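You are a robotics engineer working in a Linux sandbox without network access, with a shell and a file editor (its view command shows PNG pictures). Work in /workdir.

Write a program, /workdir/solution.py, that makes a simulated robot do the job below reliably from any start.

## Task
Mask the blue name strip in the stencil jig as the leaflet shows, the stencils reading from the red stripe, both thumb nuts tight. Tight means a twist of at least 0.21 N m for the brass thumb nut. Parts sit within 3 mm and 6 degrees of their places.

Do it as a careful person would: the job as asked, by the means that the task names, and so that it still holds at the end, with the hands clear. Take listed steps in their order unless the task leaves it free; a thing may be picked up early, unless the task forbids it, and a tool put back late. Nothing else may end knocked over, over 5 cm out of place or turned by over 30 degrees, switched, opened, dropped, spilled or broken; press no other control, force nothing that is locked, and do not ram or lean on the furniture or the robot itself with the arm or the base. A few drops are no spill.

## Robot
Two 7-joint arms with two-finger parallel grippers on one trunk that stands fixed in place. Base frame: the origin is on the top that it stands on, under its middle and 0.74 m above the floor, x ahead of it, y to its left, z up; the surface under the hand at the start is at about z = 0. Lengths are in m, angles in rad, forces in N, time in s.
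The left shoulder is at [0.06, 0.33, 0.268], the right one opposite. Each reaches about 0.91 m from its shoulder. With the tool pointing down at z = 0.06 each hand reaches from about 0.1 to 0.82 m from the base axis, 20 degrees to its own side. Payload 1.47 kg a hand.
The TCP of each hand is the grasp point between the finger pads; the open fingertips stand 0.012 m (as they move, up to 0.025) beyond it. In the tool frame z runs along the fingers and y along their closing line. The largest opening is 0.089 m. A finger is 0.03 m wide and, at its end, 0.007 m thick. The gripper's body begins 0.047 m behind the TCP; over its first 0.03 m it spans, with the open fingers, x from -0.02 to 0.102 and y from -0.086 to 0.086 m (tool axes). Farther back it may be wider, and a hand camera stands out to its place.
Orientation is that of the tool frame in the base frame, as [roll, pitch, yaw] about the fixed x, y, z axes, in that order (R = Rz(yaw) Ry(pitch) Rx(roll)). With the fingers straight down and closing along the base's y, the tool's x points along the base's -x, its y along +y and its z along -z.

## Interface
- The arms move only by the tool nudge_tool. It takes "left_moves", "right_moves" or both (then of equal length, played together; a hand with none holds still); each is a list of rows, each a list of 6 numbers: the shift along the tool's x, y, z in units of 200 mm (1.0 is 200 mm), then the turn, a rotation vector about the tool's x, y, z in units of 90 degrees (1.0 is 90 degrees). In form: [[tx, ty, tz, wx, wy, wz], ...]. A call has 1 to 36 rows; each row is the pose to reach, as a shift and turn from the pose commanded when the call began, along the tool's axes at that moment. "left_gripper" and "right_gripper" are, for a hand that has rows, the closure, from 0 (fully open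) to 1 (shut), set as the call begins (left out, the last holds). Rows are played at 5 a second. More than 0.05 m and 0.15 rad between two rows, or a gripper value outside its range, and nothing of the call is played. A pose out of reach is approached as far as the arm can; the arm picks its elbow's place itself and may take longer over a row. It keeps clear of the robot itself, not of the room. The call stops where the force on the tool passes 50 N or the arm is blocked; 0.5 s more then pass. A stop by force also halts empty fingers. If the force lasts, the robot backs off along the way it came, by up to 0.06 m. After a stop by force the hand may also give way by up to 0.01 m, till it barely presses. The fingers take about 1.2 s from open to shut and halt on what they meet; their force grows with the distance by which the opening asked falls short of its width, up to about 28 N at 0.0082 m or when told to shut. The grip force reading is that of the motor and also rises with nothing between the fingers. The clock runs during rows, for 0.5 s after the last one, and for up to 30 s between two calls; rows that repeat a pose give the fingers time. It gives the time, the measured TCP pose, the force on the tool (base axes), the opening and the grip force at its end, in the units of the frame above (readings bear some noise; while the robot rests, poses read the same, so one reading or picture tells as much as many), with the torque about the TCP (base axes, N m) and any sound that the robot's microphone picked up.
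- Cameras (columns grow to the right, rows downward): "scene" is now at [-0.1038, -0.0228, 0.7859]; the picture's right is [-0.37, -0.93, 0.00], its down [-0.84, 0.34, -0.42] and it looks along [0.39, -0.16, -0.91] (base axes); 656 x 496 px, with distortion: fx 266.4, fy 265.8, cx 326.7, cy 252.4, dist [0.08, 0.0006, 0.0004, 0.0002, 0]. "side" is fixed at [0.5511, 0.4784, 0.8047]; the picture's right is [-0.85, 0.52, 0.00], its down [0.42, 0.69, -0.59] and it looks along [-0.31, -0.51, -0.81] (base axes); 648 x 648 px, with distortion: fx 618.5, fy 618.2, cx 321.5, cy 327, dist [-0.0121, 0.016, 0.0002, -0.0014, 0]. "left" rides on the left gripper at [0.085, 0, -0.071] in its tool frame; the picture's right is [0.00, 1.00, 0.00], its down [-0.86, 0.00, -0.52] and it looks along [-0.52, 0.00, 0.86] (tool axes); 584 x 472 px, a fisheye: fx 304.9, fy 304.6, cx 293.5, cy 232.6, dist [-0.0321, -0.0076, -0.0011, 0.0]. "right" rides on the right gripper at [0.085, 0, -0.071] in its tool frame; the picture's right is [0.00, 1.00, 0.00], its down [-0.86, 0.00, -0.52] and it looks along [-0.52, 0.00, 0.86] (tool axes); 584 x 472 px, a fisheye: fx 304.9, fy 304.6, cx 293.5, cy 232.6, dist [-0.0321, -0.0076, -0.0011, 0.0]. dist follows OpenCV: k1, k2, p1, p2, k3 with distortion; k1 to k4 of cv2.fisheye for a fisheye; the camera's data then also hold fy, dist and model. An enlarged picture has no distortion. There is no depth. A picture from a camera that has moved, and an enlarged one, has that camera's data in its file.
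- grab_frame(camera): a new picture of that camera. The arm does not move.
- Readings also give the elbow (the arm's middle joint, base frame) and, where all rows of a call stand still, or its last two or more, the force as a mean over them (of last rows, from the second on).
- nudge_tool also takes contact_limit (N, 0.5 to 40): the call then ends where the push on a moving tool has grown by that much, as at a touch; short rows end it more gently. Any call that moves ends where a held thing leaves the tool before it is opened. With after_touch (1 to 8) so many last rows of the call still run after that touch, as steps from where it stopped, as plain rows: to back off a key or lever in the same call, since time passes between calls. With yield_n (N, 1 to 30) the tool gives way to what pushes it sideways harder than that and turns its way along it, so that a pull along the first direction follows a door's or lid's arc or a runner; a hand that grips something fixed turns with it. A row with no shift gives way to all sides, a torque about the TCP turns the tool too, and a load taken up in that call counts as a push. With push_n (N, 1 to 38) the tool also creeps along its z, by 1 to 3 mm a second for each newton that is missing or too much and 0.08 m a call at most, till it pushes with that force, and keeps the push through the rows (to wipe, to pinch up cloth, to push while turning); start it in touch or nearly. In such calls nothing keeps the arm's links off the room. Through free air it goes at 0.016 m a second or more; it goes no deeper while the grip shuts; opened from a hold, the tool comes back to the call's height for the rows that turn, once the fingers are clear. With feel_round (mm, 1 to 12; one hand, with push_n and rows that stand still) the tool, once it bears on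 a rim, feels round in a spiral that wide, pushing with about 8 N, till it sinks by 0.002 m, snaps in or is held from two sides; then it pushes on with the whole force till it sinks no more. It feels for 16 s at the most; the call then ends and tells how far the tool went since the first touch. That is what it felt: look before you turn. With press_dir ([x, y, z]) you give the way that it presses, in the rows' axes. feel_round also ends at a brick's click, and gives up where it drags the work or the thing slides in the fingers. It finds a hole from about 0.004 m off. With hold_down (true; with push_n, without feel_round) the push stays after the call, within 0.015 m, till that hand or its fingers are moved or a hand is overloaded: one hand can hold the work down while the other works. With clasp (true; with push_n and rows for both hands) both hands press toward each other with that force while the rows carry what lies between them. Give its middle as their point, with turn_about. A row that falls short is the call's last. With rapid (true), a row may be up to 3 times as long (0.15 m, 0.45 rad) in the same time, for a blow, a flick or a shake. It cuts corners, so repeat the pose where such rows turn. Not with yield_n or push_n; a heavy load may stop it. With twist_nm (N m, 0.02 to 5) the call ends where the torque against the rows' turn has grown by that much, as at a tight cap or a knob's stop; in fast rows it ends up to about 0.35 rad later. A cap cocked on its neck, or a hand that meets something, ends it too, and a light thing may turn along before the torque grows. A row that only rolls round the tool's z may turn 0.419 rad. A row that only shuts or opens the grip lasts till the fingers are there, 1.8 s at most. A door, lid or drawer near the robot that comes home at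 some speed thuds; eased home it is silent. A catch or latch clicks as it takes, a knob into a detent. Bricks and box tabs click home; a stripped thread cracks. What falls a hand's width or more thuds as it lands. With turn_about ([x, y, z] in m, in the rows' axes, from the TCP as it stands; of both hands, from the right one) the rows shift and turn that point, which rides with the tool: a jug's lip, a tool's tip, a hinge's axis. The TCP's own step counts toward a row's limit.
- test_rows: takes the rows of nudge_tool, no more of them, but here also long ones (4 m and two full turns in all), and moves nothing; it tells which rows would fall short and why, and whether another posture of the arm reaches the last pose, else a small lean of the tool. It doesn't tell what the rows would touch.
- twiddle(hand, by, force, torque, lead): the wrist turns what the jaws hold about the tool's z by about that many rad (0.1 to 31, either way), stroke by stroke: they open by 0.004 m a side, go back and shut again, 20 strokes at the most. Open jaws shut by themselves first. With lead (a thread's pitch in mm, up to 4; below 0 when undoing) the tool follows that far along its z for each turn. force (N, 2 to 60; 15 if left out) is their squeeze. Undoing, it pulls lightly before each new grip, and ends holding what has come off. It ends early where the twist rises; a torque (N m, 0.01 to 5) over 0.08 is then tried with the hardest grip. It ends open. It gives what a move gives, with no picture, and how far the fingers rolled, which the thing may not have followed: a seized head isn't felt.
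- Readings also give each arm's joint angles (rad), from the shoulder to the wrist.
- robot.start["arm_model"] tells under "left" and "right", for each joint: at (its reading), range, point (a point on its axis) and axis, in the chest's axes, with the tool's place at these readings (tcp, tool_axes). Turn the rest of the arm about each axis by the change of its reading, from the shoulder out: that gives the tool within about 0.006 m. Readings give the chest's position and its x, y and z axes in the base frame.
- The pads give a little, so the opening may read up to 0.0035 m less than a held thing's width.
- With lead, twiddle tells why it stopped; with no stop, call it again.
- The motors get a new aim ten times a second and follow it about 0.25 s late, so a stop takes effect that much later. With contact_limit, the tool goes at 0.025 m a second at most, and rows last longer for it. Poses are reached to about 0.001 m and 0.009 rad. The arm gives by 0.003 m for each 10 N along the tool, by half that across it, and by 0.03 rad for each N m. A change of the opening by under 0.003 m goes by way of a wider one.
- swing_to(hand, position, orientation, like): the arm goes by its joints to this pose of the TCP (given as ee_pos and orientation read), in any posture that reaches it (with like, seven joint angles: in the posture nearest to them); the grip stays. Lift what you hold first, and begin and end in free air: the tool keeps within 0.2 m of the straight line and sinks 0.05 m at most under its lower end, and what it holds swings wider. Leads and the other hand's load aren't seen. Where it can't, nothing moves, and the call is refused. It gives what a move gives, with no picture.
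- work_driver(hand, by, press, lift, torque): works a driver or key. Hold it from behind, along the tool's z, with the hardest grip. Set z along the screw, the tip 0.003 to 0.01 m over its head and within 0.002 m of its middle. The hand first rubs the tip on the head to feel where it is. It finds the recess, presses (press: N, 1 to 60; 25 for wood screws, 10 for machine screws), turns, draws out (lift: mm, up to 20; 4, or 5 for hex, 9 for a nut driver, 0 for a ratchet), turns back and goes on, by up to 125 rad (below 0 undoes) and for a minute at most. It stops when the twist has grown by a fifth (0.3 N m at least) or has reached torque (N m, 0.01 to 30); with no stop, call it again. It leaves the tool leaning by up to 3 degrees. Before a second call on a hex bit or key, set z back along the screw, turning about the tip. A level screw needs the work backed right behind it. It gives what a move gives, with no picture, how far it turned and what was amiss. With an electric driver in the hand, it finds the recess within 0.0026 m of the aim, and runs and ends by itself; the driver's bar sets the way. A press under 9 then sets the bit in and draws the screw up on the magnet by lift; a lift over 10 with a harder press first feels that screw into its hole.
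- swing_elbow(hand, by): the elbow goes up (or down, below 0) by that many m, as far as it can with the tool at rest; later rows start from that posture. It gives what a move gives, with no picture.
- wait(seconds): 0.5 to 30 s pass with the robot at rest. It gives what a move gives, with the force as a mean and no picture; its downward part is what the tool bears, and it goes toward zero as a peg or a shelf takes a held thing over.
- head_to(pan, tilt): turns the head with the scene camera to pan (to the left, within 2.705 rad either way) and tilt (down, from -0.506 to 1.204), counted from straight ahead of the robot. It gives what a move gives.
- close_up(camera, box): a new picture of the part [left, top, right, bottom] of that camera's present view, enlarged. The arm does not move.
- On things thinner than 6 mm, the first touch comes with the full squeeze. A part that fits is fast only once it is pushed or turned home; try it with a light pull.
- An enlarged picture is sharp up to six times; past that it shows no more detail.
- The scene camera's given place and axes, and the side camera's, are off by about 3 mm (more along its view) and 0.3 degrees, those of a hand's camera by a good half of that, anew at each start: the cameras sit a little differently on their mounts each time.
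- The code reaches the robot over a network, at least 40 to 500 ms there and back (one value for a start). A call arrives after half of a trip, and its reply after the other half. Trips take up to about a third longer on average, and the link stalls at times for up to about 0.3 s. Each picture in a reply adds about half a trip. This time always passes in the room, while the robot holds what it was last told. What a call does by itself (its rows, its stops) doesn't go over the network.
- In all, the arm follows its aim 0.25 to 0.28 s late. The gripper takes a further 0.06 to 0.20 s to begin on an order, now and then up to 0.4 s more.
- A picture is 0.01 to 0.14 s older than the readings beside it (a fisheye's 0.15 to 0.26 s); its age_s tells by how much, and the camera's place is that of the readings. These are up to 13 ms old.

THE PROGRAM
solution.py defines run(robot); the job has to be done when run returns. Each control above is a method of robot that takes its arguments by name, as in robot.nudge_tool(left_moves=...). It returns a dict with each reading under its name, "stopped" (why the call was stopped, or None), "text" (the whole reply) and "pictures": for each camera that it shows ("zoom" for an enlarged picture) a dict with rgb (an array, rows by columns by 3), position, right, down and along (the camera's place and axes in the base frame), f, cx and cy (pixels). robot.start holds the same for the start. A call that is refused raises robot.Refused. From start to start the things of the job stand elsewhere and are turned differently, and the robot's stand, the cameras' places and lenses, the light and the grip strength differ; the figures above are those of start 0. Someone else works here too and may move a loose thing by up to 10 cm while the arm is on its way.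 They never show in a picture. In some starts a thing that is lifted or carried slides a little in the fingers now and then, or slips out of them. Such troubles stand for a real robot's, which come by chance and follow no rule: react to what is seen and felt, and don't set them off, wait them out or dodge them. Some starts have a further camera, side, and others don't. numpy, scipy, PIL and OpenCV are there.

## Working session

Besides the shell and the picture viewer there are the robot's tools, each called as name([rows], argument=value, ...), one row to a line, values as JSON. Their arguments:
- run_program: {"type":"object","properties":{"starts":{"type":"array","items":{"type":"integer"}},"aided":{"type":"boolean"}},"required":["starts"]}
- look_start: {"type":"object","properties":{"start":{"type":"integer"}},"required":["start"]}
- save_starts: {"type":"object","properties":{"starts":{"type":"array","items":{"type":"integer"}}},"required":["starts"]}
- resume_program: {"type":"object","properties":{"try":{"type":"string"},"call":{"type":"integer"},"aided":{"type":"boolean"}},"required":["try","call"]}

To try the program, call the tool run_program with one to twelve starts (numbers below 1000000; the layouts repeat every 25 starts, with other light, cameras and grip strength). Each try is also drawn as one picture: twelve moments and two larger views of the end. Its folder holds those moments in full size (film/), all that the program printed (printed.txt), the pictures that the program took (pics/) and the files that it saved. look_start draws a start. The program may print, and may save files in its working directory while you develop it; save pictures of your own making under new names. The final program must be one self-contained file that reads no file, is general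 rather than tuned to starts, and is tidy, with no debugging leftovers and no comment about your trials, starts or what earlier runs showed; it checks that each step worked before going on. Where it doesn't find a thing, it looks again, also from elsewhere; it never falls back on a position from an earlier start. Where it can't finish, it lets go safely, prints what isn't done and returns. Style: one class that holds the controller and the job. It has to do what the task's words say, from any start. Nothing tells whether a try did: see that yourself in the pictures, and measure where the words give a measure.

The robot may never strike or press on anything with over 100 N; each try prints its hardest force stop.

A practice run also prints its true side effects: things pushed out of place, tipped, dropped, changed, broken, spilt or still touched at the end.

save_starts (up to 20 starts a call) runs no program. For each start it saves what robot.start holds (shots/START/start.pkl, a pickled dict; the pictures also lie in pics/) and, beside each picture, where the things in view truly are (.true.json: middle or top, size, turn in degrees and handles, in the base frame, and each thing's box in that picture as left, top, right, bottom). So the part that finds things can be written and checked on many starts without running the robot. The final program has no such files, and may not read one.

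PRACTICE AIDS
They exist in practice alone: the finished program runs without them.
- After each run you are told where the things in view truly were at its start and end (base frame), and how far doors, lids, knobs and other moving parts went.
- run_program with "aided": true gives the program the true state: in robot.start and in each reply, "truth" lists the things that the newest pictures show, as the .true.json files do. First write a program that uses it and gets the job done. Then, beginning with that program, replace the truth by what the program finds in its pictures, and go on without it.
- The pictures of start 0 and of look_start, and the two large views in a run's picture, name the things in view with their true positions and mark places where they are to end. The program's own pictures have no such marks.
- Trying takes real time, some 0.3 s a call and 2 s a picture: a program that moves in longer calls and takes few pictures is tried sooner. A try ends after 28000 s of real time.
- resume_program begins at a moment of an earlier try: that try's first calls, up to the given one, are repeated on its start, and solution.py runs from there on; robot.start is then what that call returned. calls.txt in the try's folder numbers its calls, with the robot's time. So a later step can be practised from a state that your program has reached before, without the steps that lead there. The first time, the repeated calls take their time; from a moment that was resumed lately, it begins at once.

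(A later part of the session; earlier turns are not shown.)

View /workdir/v/m.png

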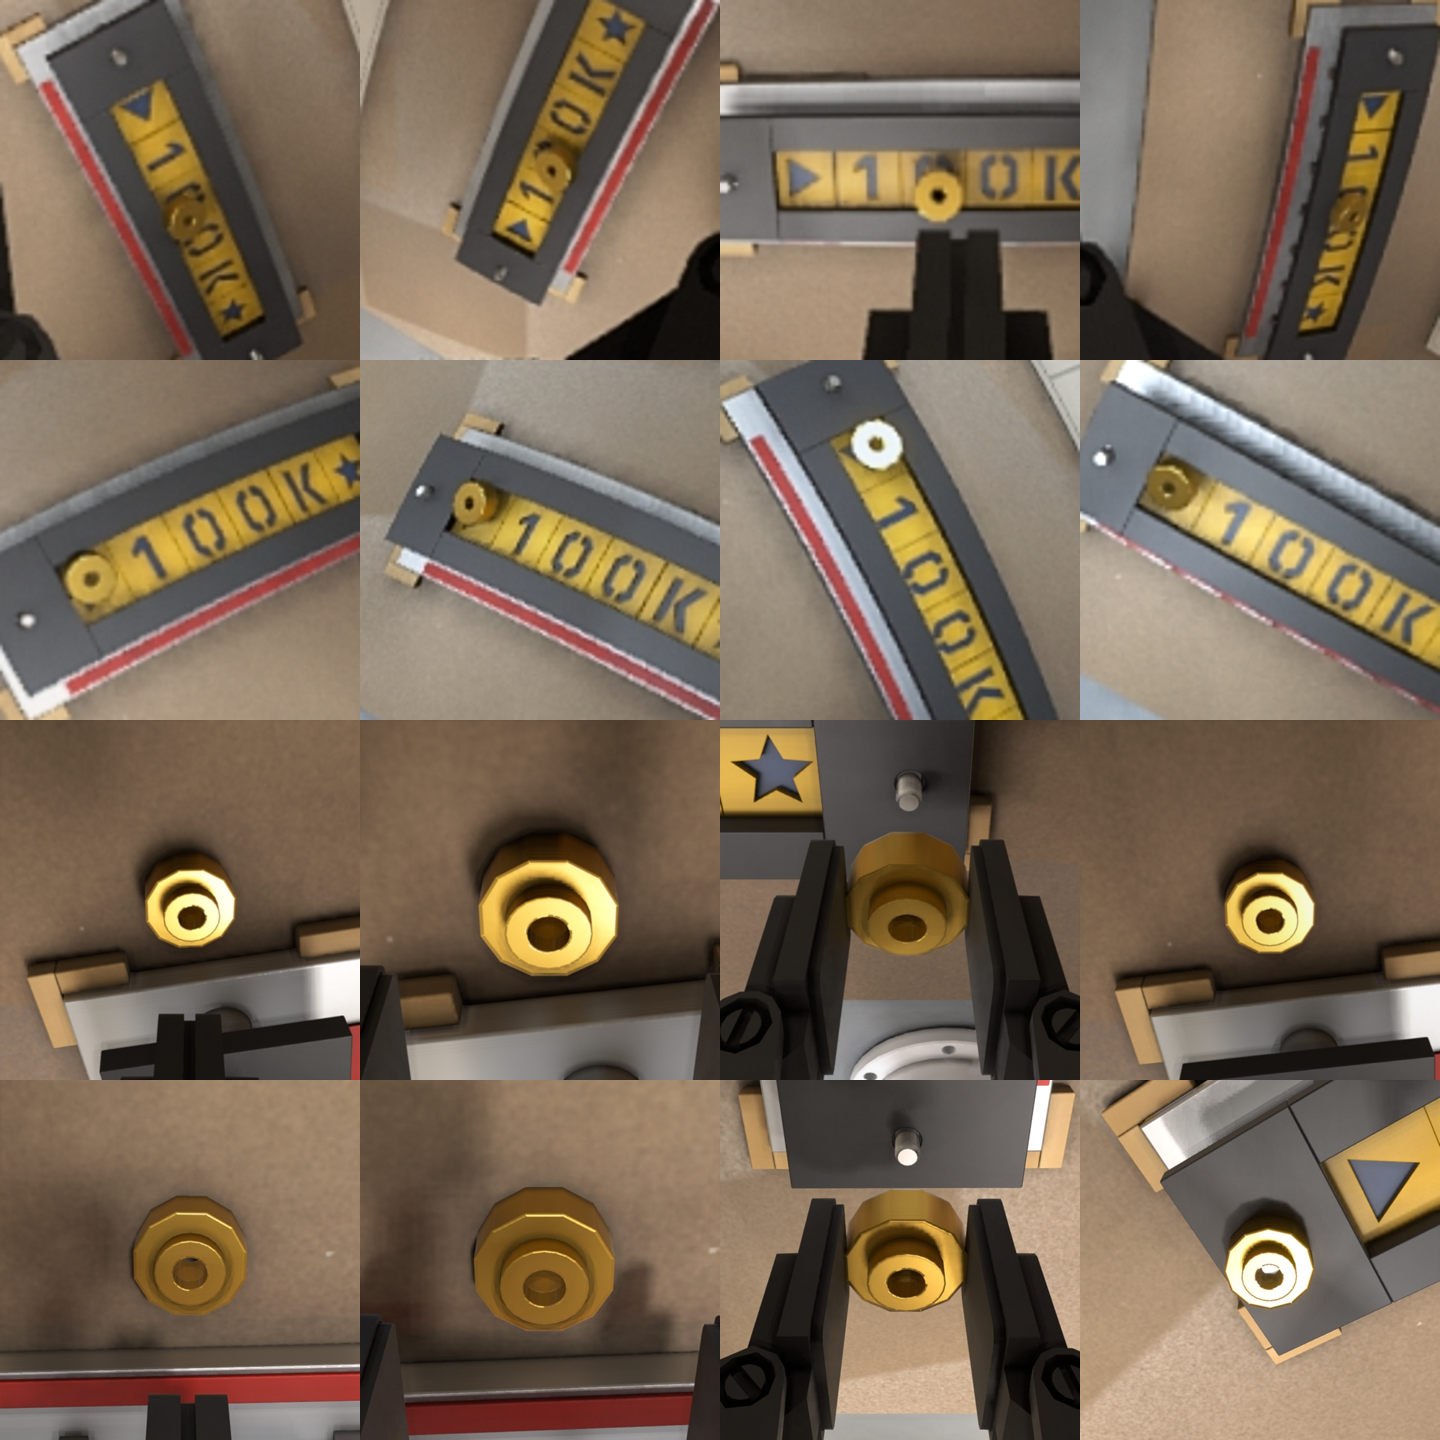

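```bash
cd /workdir; wc -l src/*.py; cat src/a_head.py src/b_kin.py
```

```text
  128 src/a_head.py
  196 src/b_kin.py
  137 src/c_motion.py
  103 src/d_pictures.py
  167 src/e_fit.py
  256 src/f_find.py
  146 src/g_plan.py
  313 src/h_job.py
 1446 total
"""Masks the blue name strip in the stencil jig, as the leaflet shows.

The strip goes between the pegs, six stencils go over it, the frame goes on the studs and two thumb nuts
clamp it.  Parts are found by colour and shape, then measured by fitting their edges in the hand cameras'
pictures: where they lie, again in the fingers, and once more after they are let go.

Poses are 4x4 matrices in the base frame, lengths are in metres.  The jig's frame has x in the reading
direction, y away from the red stripe and z up from the table.  A part's frame is at the middle of its box.
"""
import itertools
import time
from collections import Counter

import cv2
import numpy as np
from scipy.sparse.csgraph import dijkstra
from scipy.spatial.transform import Rotation

HANDS = ("left", "right")

# The parts: half sizes, and the places where they belong in the jig's frame.
HALF = {"strip": (0.12, 0.022, 0.0095), "stencil": (0.0195, 0.0265, 0.01),
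        "frame": (0.165, 0.04, 0.005), "nut": (0.015, 0.015, 0.0085)}
SMALL = ("stencil", "nut")
LEAFLET = ("arrow", "one", "zero", "zero", "letter", "star")
SLOT_PITCH = 0.04
STUD_X = 0.146
BOARD_TOP = 0.009
SEAT_Z = {"strip": 0.0305, "stencil": 0.033, "frame": 0.048, "nut": 0.0615}
THREAD_LENGTH = 0.0075
THREAD_PITCH_MM = 1.25

# Twists at the wrist in N m: the least that counts as tight, with room for the reading's noise, and the one aimed at.
ENOUGH_TWIST = 0.25
AMPLE_TWIST = 0.4

# The leaflet's steps: the kind of part, its name and its place along the jig.
STEPS = [("strip", "strip", 0.0), *[("stencil", name, (slot - 2.5) * SLOT_PITCH) for slot, name in enumerate(LEAFLET)],
         ("frame", "frame", 0.0), ("nut", "nut", -STUD_X), ("nut", "nut", STUD_X)]

# The places in the jig's frame from over which the parts are looked for.
LOOKOUTS = [(-0.25, -0.08), (0.25, -0.08), (0, -0.22), (0, 0.05), (-0.25, -0.28), (0.25, -0.28), (-0.42, 0.1),
            (0.42, 0.1)]

# The stencils' cut-outs in millimetres, upright as they are read.
GLYPHS = {"arrow": [[(-9, -13), (12, 0), (-9, 13)]],
          "one": [[(5, 14), (-1, 14), (-8, 8), (-8, 3), (-1, 7), (-1, -14), (5, -14)]],
          "zero": [[(side * x, side * y) for x, y in ((1.5, -14), (6, -14), (11, -9), (11, 9), (6, 14), (1.5, 14),
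                                                      (1.5, 9), (6, 6.5), (6, -6.5), (1.5, -9))] for side in (1, -1)],
          "letter": [[(-11, -14), (-5, -14), (-5, 14), (-11, 14)],
                     [(-3, 0), (5, -14), (12, -14), (4, 0), (12, 14), (5, 14)]],
          "star": [[(0, 13.3), (-4, 4.3), (-13.8, 3.3), (-6.3, -3.3), (-8.5, -12.9), (0, -8), (8.5, -12.9),
                    (6.3, -3.3), (13.8, 3.3), (4, 4.3)]]}

# Weights on the logarithms of red, green and blue that set each thing off from its surroundings.
CUES = {"stripe": (1.5, -1.5, 0), "strip": (-2, 0, 2), "stencil": (-2, 4, -2), "nut": (-2, 4, -2),
        "frame": (-3.5, 0, 0)}

# How a loose part may lie, as turns about its x and y: flat, leaning on an edge, on a side or upside down.
ATTITUDES = {"strip": [(0, 0), (0.25, 0), (-0.25, 0), (1.57, 0)], "frame": [(0, 0), (0.22, 0), (-0.22, 0)],
             "stencil": [*itertools.product((0, 0.28, -0.28), repeat=2), (1.57, 0), (-1.57, 0), (0, 1.3), (0, -1.3),
                         (0, 1.8), (0, -1.8), (3.14, 0)],
             "nut": [(0, 0), (0.5, 0), (-0.5, 0), (1.57, 0), (-1.57, 0), (3.14, 0)]}

# How far a fit searches for edges, round by round: first by colour, then for edges of any sort.
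FINE = (0.002, 0.001, 0.001, 0.0005, 0.0005)
RADII = {"strip": ((0.008, 0.005, 0.003), FINE), "stencil": ((0.003, 0.002), FINE), "nut": ((0.003, 0.002), FINE),
         "frame": ((), (0.006, 0.006, 0.004, 0.003) + FINE)}

# How far a fit may move a part from where it starts, as shifts and turns: a loose one, and one in the fingers.
LOOSE = (0.01, 0.01, 0.01, 0.2, 0.2, 0.2)
LEVEL = (0.01, 0.01, 0.0003, 0.003, 0.003, 0.2)
IN_FINGERS = {"strip": (0.005, 0.0005, 0.002, 0.01, 0.1, 0.005), "stencil": (0.005, 0.0005, 0.005, 0.02, 0.1, 0.01),
              "frame": (0.005, 0.0005, 0.002, 0.01, 0.1, 0.005), "nut": (0.003, 0.0005, 0.0001, 0.02, 0.1, 0.1)}

# Slides in the fingers from which a fit starts, as a shift and a turn about the closing line.
SLIDES = [((x, 0, z), turn) for turn in (0, 0.15, -0.15) for z in (0, 0.005) for x in (0, 0.006, -0.006)]

# Where a part is aimed beside its seat, try by try.
DITHERS = [(0, 0), (0, 0), (0.0007, 0.0007), (-0.0007, -0.0007), (0.0007, -0.0007), (-0.0007, 0.0007), (0, 0.0014),
           (0, -0.0014), (0, 0)]

# Fixed things round the jig, in its frame: (middle, half size, lean about x).
ROOM = [((0, 0, -0.1), (3, 3, 0.1), 0),                     # table
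        ((0, 0.1, 0.0045), (0.37, 0.265, 0.0045), 0),       # work board
        ((0, 0.335, 0.087), (0.212, 0.103, 0.161), -0.524),  # leaflet
        ((0, 0.57, 0), (3, 0.2, 3), 0),                     # wall behind the leaflet
        ((0.87, 0, 0), (0.2, 3, 3), 0),                     # wall to the right
        ((0.32, -0.11, 0.013), (0.05, 0.006, 0.004), 0),    # the frame's rests
        ((0.32, 0.15, 0.013), (0.05, 0.006, 0.004), 0),
        ((0, 0, 0.011), (0.17, 0.055, 0.011), 0),           # jig plate
        ((0, 0, 0.008), (0.181, 0.066, 0.008), 0),          # corner blocks
        ((0, 0, 0.026), (0.129, 0.033, 0.004), 0),          # pegs and end bars
        ((-STUD_X, 0, 0.032), (0.011, 0.011, 0.011), 0),    # spacers
        ((STUD_X, 0, 0.032), (0.011, 0.011, 0.011), 0),
        ((-STUD_X, 0, 0.05), (0.004, 0.004, 0.013), 0),     # studs
        ((STUD_X, 0, 0.05), (0.004, 0.004, 0.013), 0)]

# What the arms keep out of, in the base frame, till the jig is found and till the parts are: (middle, half size).
FAR_SIDE = ((1.5, 0, 0), (1, 3, 0.3))
TABLE_LAYER = ((0, 0, 0), (3, 3, 0.06))

# The head's pole between the arms, in the base frame: (middle, half size, lean about y).
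POLE = [((0, 0, 0.025), (0.052, 0.052, 0.025), 0), ((-0.019, 0, 0.075), (0.091, 0.03, 0.035), 0),
        ((-0.085, 0, 0.41), (0.022, 0.022, 0.31), -0.245), ((-0.16, 0, 0.8), (0.12, 0.12, 0.12), 0)]

# Balls that cover the upright right arm, from its foot: (link, x, y, z, radius).  The left is its mirror.
LIMBS = np.array([
    (0, 0, 0, -0.01, 0.066), (0, 0, 0, 0.05, 0.053), (0, 0, 0, 0.095, 0.053), (0, 0, 0, 0.14, 0.053),
    (0, 0, 0, 0.185, 0.053), (1, 0, 0, 0.23, 0.053), (1, 0, 0, 0.268, 0.055), (1, 0, 0.045, 0.268, 0.052),
    (2, 0, 0.095, 0.268, 0.055), (2, 0, 0.105, 0.32, 0.047), (2, 0, 0.09, 0.375, 0.047),
    (2, 0, 0.035, 0.41, 0.05), (2, 0, 0, 0.45, 0.05), (3, 0.01, 0, 0.5, 0.05), (3, 0.0525, 0.03, 0.561, 0.05),
    (4, 0.0525, -0.05, 0.561, 0.05), (4, 0.025, -0.06, 0.615, 0.047), (4, -0.005, -0.04, 0.665, 0.047),
    (4, -0.025, 0, 0.715, 0.048), (5, -0.025, -0.01, 0.77, 0.046), (5, -0.02, -0.055, 0.81, 0.042),
    (5, -0.02, -0.065, 0.86, 0.04), (5, -0.025, -0.05, 0.9035, 0.044), (6, -0.025, 0, 0.9035, 0.045),
    (6, -0.025, 0.045, 0.9035, 0.045), (6, -0.07, 0.035, 0.9, 0.043), (6, -0.101, 0, 0.89, 0.045),
    (6, -0.101, 0, 0.935, 0.043), (6, -0.101, 0, 0.975, 0.042)])
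PARKED = np.array([-2.8, -0.35, 0, 0.9, 0, 2.59, 0])

# The gripper, in the tool's frame.
OPENING = 0.089
RETREAT = {"strip": 0.17, "stencil": 0.08, "frame": 0.17, "nut": 0.08}
PALM = np.array([(0, 0.022, -0.08, 0.036), (0, -0.022, -0.08, 0.036), (0, 0.014, -0.125, 0.043),
                 (0, -0.014, -0.125, 0.043), (0.092, 0, -0.08, 0.02), (0.062, 0, -0.103, 0.018),
                 (-0.038, 0, -0.1, 0.027)])
CAMERA_PLACE = np.array([0.085, 0, -0.07])
CAMERA_AXES = np.array([[0, -0.8558, -0.5173], [1, 0, 0], [0, -0.5173, 0.8558]])
ANGLES = np.linspace(0, 1.45, 1500)


class StencilJob:
    """The controller of the two arms, and the job."""

    def __init__(self, robot):
        self.robot = robot
        self.state = robot.start
        self.arms = {hand: self.read_arm(hand) for hand in HANDS}
        self.aim = {hand: self.tool(hand) for hand in HANDS}
        self.mount = {hand: np.eye(4) for hand in HANDS}
        self.held = {hand: None for hand in HANDS}
        self.models = self.build_models()
        self.jig = None
        self.loose = []
        self.seated = []
        self.setbacks = []
        self.knocks = 0
        self.home = {}

    # ------------------------------------------------------------------ geometry

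    @staticmethod
    def pose(place=(0, 0, 0), turn=(0, 0, 0)):
        """A pose from a place and a rotation vector or matrix."""
        result = np.eye(4)
        turn = np.asarray(turn, float)
        result[:3, :3] = turn if turn.ndim == 2 else cv2.Rodrigues(turn)[0]
        result[:3, 3] = place
        return result

    @staticmethod
    def apply(pose, points):
        return np.asarray(points) @ pose[:3, :3].T + pose[:3, 3]

    @staticmethod
    def between(first, second):
        """The shift and the rotation vector from one pose to another, in the axes of the first."""
        step = np.linalg.inv(first) @ second
        return np.r_[step[:3, 3], Rotation.from_matrix(step[:3, :3]).as_rotvec()]

    def raised(self, pose, height):
        return self.pose((0, 0, height)) @ pose

    def pointing_down(self, place, yaw, lean=0.0):
        """A tool pose with the camera on the side that yaw gives; lean turns the camera's view downward."""
        return self.pose(place, (0, 0, yaw)) @ self.pose(turn=(np.pi, 0, 0)) @ self.pose(turn=(0, lean, 0))

    # ------------------------------------------------------------------ kinematics

    def read_arm(self, hand):
        """The joints' twists, the tool and the covering balls of an arm, for all joints at zero."""
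        start = self.robot.start
        model = start["arm_model"][hand]
        chest = self.pose(start["chest position"], np.array(start["chest axes"], float).T)
        axes = np.array(model["axis"]) @ chest[:3, :3].T
        axes /= np.linalg.norm(axes, axis=1)[:, None]
        points = self.apply(chest, model["point"])
        back = np.eye(4)
        twists = np.zeros((7, 4, 4))
        for i in range(7):
            axis, point = back[:3, :3] @ axes[i], self.apply(back, points[i])
            twists[i, :3, :3] = np.cross(np.eye(3), axis)
            twists[i, :3, 3] = np.cross(point, axis)
            back = self.pose(point, -model["at"][i] * axis) @ self.pose(-point) @ back
        axes_now = Rotation.from_matrix(np.array(model["tool_axes"]).T).as_matrix()
        foot = points[0] * (1, 1, 0)
        side = 1 if hand == "right" else -1
        return {"twists": twists, "tool": back @ chest @ self.pose(model["tcp"], axes_now), "foot": foot,
                "side": side, "range": np.array(model["range"]), "balls": foot + LIMBS[:, 1:4] * (1, side, 1)}

    def links(self, hand, joints):
        """For each posture the poses of the eight links, and the tool's."""
        arm = self.arms[hand]
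        angle = np.atleast_2d(joints)[:, :, None, None]
        steps = np.eye(4) + np.sin(angle) * arm["twists"] + (1 - np.cos(angle)) * (arm["twists"] @ arm["twists"])
        frames = [np.broadcast_to(np.eye(4), (len(angle), 4, 4))]
        for i in range(7):
            frames.append(frames[-1] @ steps[:, i])
        return np.stack(frames, 1), frames[-1] @ arm["tool"]

    def converge(self, hand, targets, joints):
        """Damped least squares from the given postures; returns them and whether each reached its target."""
        arm = self.arms[hand]
        axes = arm["twists"][:, [2, 0, 1], [1, 2, 0]]
        points = np.cross(axes, arm["twists"][:, :3, 3])
        low, high = arm["range"][:, 0] + 0.08, arm["range"][:, 1] - 0.08
        for _ in range(30):
            frames, tools = self.links(hand, joints)
            turn = Rotation.from_matrix(targets[:, :3, :3] @ tools[:, :3, :3].transpose(0, 2, 1)).as_rotvec()
            error = np.c_[targets[:, :3, 3] - tools[:, :3, 3], 0.3 * turn]
            axis = np.einsum("njab,jb->nja", frames[:, :7, :3, :3], axes)
            point = np.einsum("njab,jb->nja", frames[:, :7, :3, :3], points) + frames[:, :7, :3, 3]
            jacobian = np.concatenate([np.cross(axis, tools[:, None, :3, 3] - point), 0.3 * axis], 2)
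            jacobian[(joints <= low) | (joints >= high)] *= 0.1
            square = jacobian.transpose(0, 2, 1) @ jacobian + 1e-4 * np.eye(6)
            step = (jacobian @ np.linalg.solve(square, error[:, :, None]))[:, :, 0]
            step /= np.maximum(1, np.abs(step).max(1) / 0.4)[:, None]
            joints = np.clip(joints + step, low, high)
        return joints, np.linalg.norm(error, axis=1) < 2e-4

    def postures(self, hand, targets):
        """Several postures for each tool pose, with the elbow in different places, and their costs."""
        arm = self.arms[hand]
        targets = np.array(targets)
        swivels = np.array([(0, 0.1), (0.7, 0.4), (-0.7, 0.4), (1.5, 0.6), (-1.5, 0.6), (0.9, -0.6), (-0.9, -0.6)])
        wrist = targets[:, :3, 3] - 0.2 * targets[:, :3, 2] - arm["foot"]
        seeds = np.zeros((len(targets), len(swivels), 7))
        seeds[..., 0] = arm["side"] * np.arctan2(wrist[:, 1:2], wrist[:, :1]) + swivels[:, 0]
        seeds[..., 1], seeds[..., 2], seeds[..., 3], seeds[..., 5] = swivels[:, 1], -swivels[:, 0], 2.0, 1.0
        seeds = seeds.reshape(-1, 7)
        goals = np.repeat(targets, len(swivels), 0)
        rest = self.links(hand, seeds)[1][:, :3, :3].transpose(0, 2, 1) @ goals[:, :3, :3]
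        seeds[:, 6] = arm["side"] * np.arctan2(rest[:, 1, 0] - rest[:, 0, 1], rest[:, 0, 0] + rest[:, 1, 1])
        joints, reached = self.converge(hand, goals, np.clip(seeds, -2.8, 2.8))
        room = np.minimum(joints - arm["range"][:, 0], arm["range"][:, 1] - joints)
        cost = (0.3 * np.abs(joints[:, 2]) + 0.3 * np.abs(joints[:, 4]) + 0.1 * np.abs(joints[:, 6])
                + 4 * np.maximum(0, 0.45 - room).sum(1) + 3 * np.maximum(0, 0.7 - joints[:, 3]))
        cost[~reached] = np.inf
        return joints.reshape(len(targets), -1, 7), cost.reshape(len(targets), -1)

    # ------------------------------------------------------------------ clearance

    @staticmethod
    def fingertip(width):
        """How far the fingertips stand beyond the tool's point at this opening."""
        return np.sqrt(0.055 ** 2 - (width / 2 - 0.009) ** 2) - 0.03

    def gripper_balls(self, width):
        tip, gap = self.fingertip(width), width / 2
        finger = [(x, gap + 0.0035, tip - 0.0035, 0.0038) for x in (-0.012, -0.004, 0.004, 0.012)]
        finger += [(x, gap + 0.006, tip - depth, 0.007) for x in (-0.009, 0, 0.009) for depth in (0.014, 0.027)]
        finger += [(0, gap + 0.014, tip - 0.047, 0.019), (0, gap + 0.021, -0.067, 0.021)]
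        return np.vstack([finger, np.array(finger) * (1, -1, 1, 1), PALM])

    def part_balls(self, kind, pose):
        half = np.array(HALF[kind])
        radius = half[2]
        spans = [np.linspace(radius - h, h - radius, int(h / 0.012) + 2) for h in half[:2]]
        points = self.apply(pose, [(x, y, 0) for x in spans[0] for y in spans[1][[0, -1]]])
        return np.c_[points, np.full(len(points), radius + 0.001)]

    def obstacles(self, skip=()):
        """Everything that stands still, as boxes: their inverse poses and half sizes."""
        boxes = [(self.pose(middle, (0, lean, 0)), half) for middle, half, lean in POLE]
        if self.jig is None:
            boxes.append((self.pose(FAR_SIDE[0]), FAR_SIDE[1]))
        else:
            boxes += [(self.jig @ self.pose(middle, (lean, 0, 0)), half) for middle, half, lean in ROOM]
        if not self.loose + self.seated:
            boxes.append((self.pose(TABLE_LAYER[0]), TABLE_LAYER[1]))
        boxes += [(part["pose"], HALF[part["kind"]]) for part in self.loose + self.seated
                  if not any(part is other for other in skip)]
        return np.linalg.inv([pose for pose, _ in boxes]), np.array([half for _, half in boxes])

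    @staticmethod
    def gaps(centres, radii, boxes):
        """For each set of balls its least distance from the boxes."""
        inverse, half = boxes
        local = centres @ inverse[:, :3, :3].reshape(-1, 3).T + inverse[:, :3, 3].ravel()
        outside = np.maximum(np.abs(local) - half.ravel(), 0).reshape(*centres.shape[:2], -1, 3)
        return (np.sqrt(np.einsum("...i,...i", outside, outside).min(2)) - radii).min(1)

    def tool_gaps(self, tools, balls, boxes):
        tools = np.asarray(tools)
        centres = balls[:, :3] @ tools[:, :3, :3].transpose(0, 2, 1) + tools[:, None, :3, 3]
        return self.gaps(centres, balls[:, 3], boxes)

    def arm_balls(self, hand, joints, hand_balls):
        """The middles of the balls that cover an arm in each posture, and their radii."""
        frames, tools = self.links(hand, joints)
        frames = frames[:, LIMBS[:, 0].astype(int)]
        limbs = np.einsum("nsab,sb->nsa", frames[..., :3, :3], self.arms[hand]["balls"]) + frames[..., :3, 3]
        ends = hand_balls[:, :3] @ tools[:, :3, :3].transpose(0, 2, 1) + tools[:, None, :3, 3]
        return np.concatenate([limbs, ends], 1), np.r_[LIMBS[:, 4], hand_balls[:, 3]]

    def carried_balls(self, hand):
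        balls = self.gripper_balls(self.state[hand + "_grip_width"])
        part = self.held[hand]
        return balls if part is None else np.vstack([balls, self.part_balls(part["kind"], part["in_hand"])])

    def clearance(self, hand, joints, hand_balls, boxes, other_joints=None):
        """For each posture the least gap to the room, to the other arm and to the arm's own lower links."""
        centres, radii = self.arm_balls(hand, joints, hand_balls)
        link = np.r_[LIMBS[:, 0], np.full(len(hand_balls), 8)]
        padded = radii + np.where(link < 8, 0.012, 0)
        gap = self.gaps(centres[:, link >= 2], padded[link >= 2], boxes)
        other = HANDS[hand == "left"]
        others, other_radii = self.arm_balls(other, self.joints(other) if other_joints is None else other_joints,
                                             self.carried_balls(other))
        for mine, theirs, size in ((link >= 2, others, other_radii + 0.024),
                                   (link >= 6, centres[:, link <= 2], radii[link <= 2] - 0.004)):
            square = ((centres[:, mine] ** 2).sum(2)[:, :, None] + (theirs ** 2).sum(2)[:, None]
                      - 2 * centres[:, mine] @ theirs.transpose(0, 2, 1))
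            gap = np.minimum(gap, (np.sqrt(np.abs(square)) - size - padded[mine, None]).min((1, 2)))
        return gap
```

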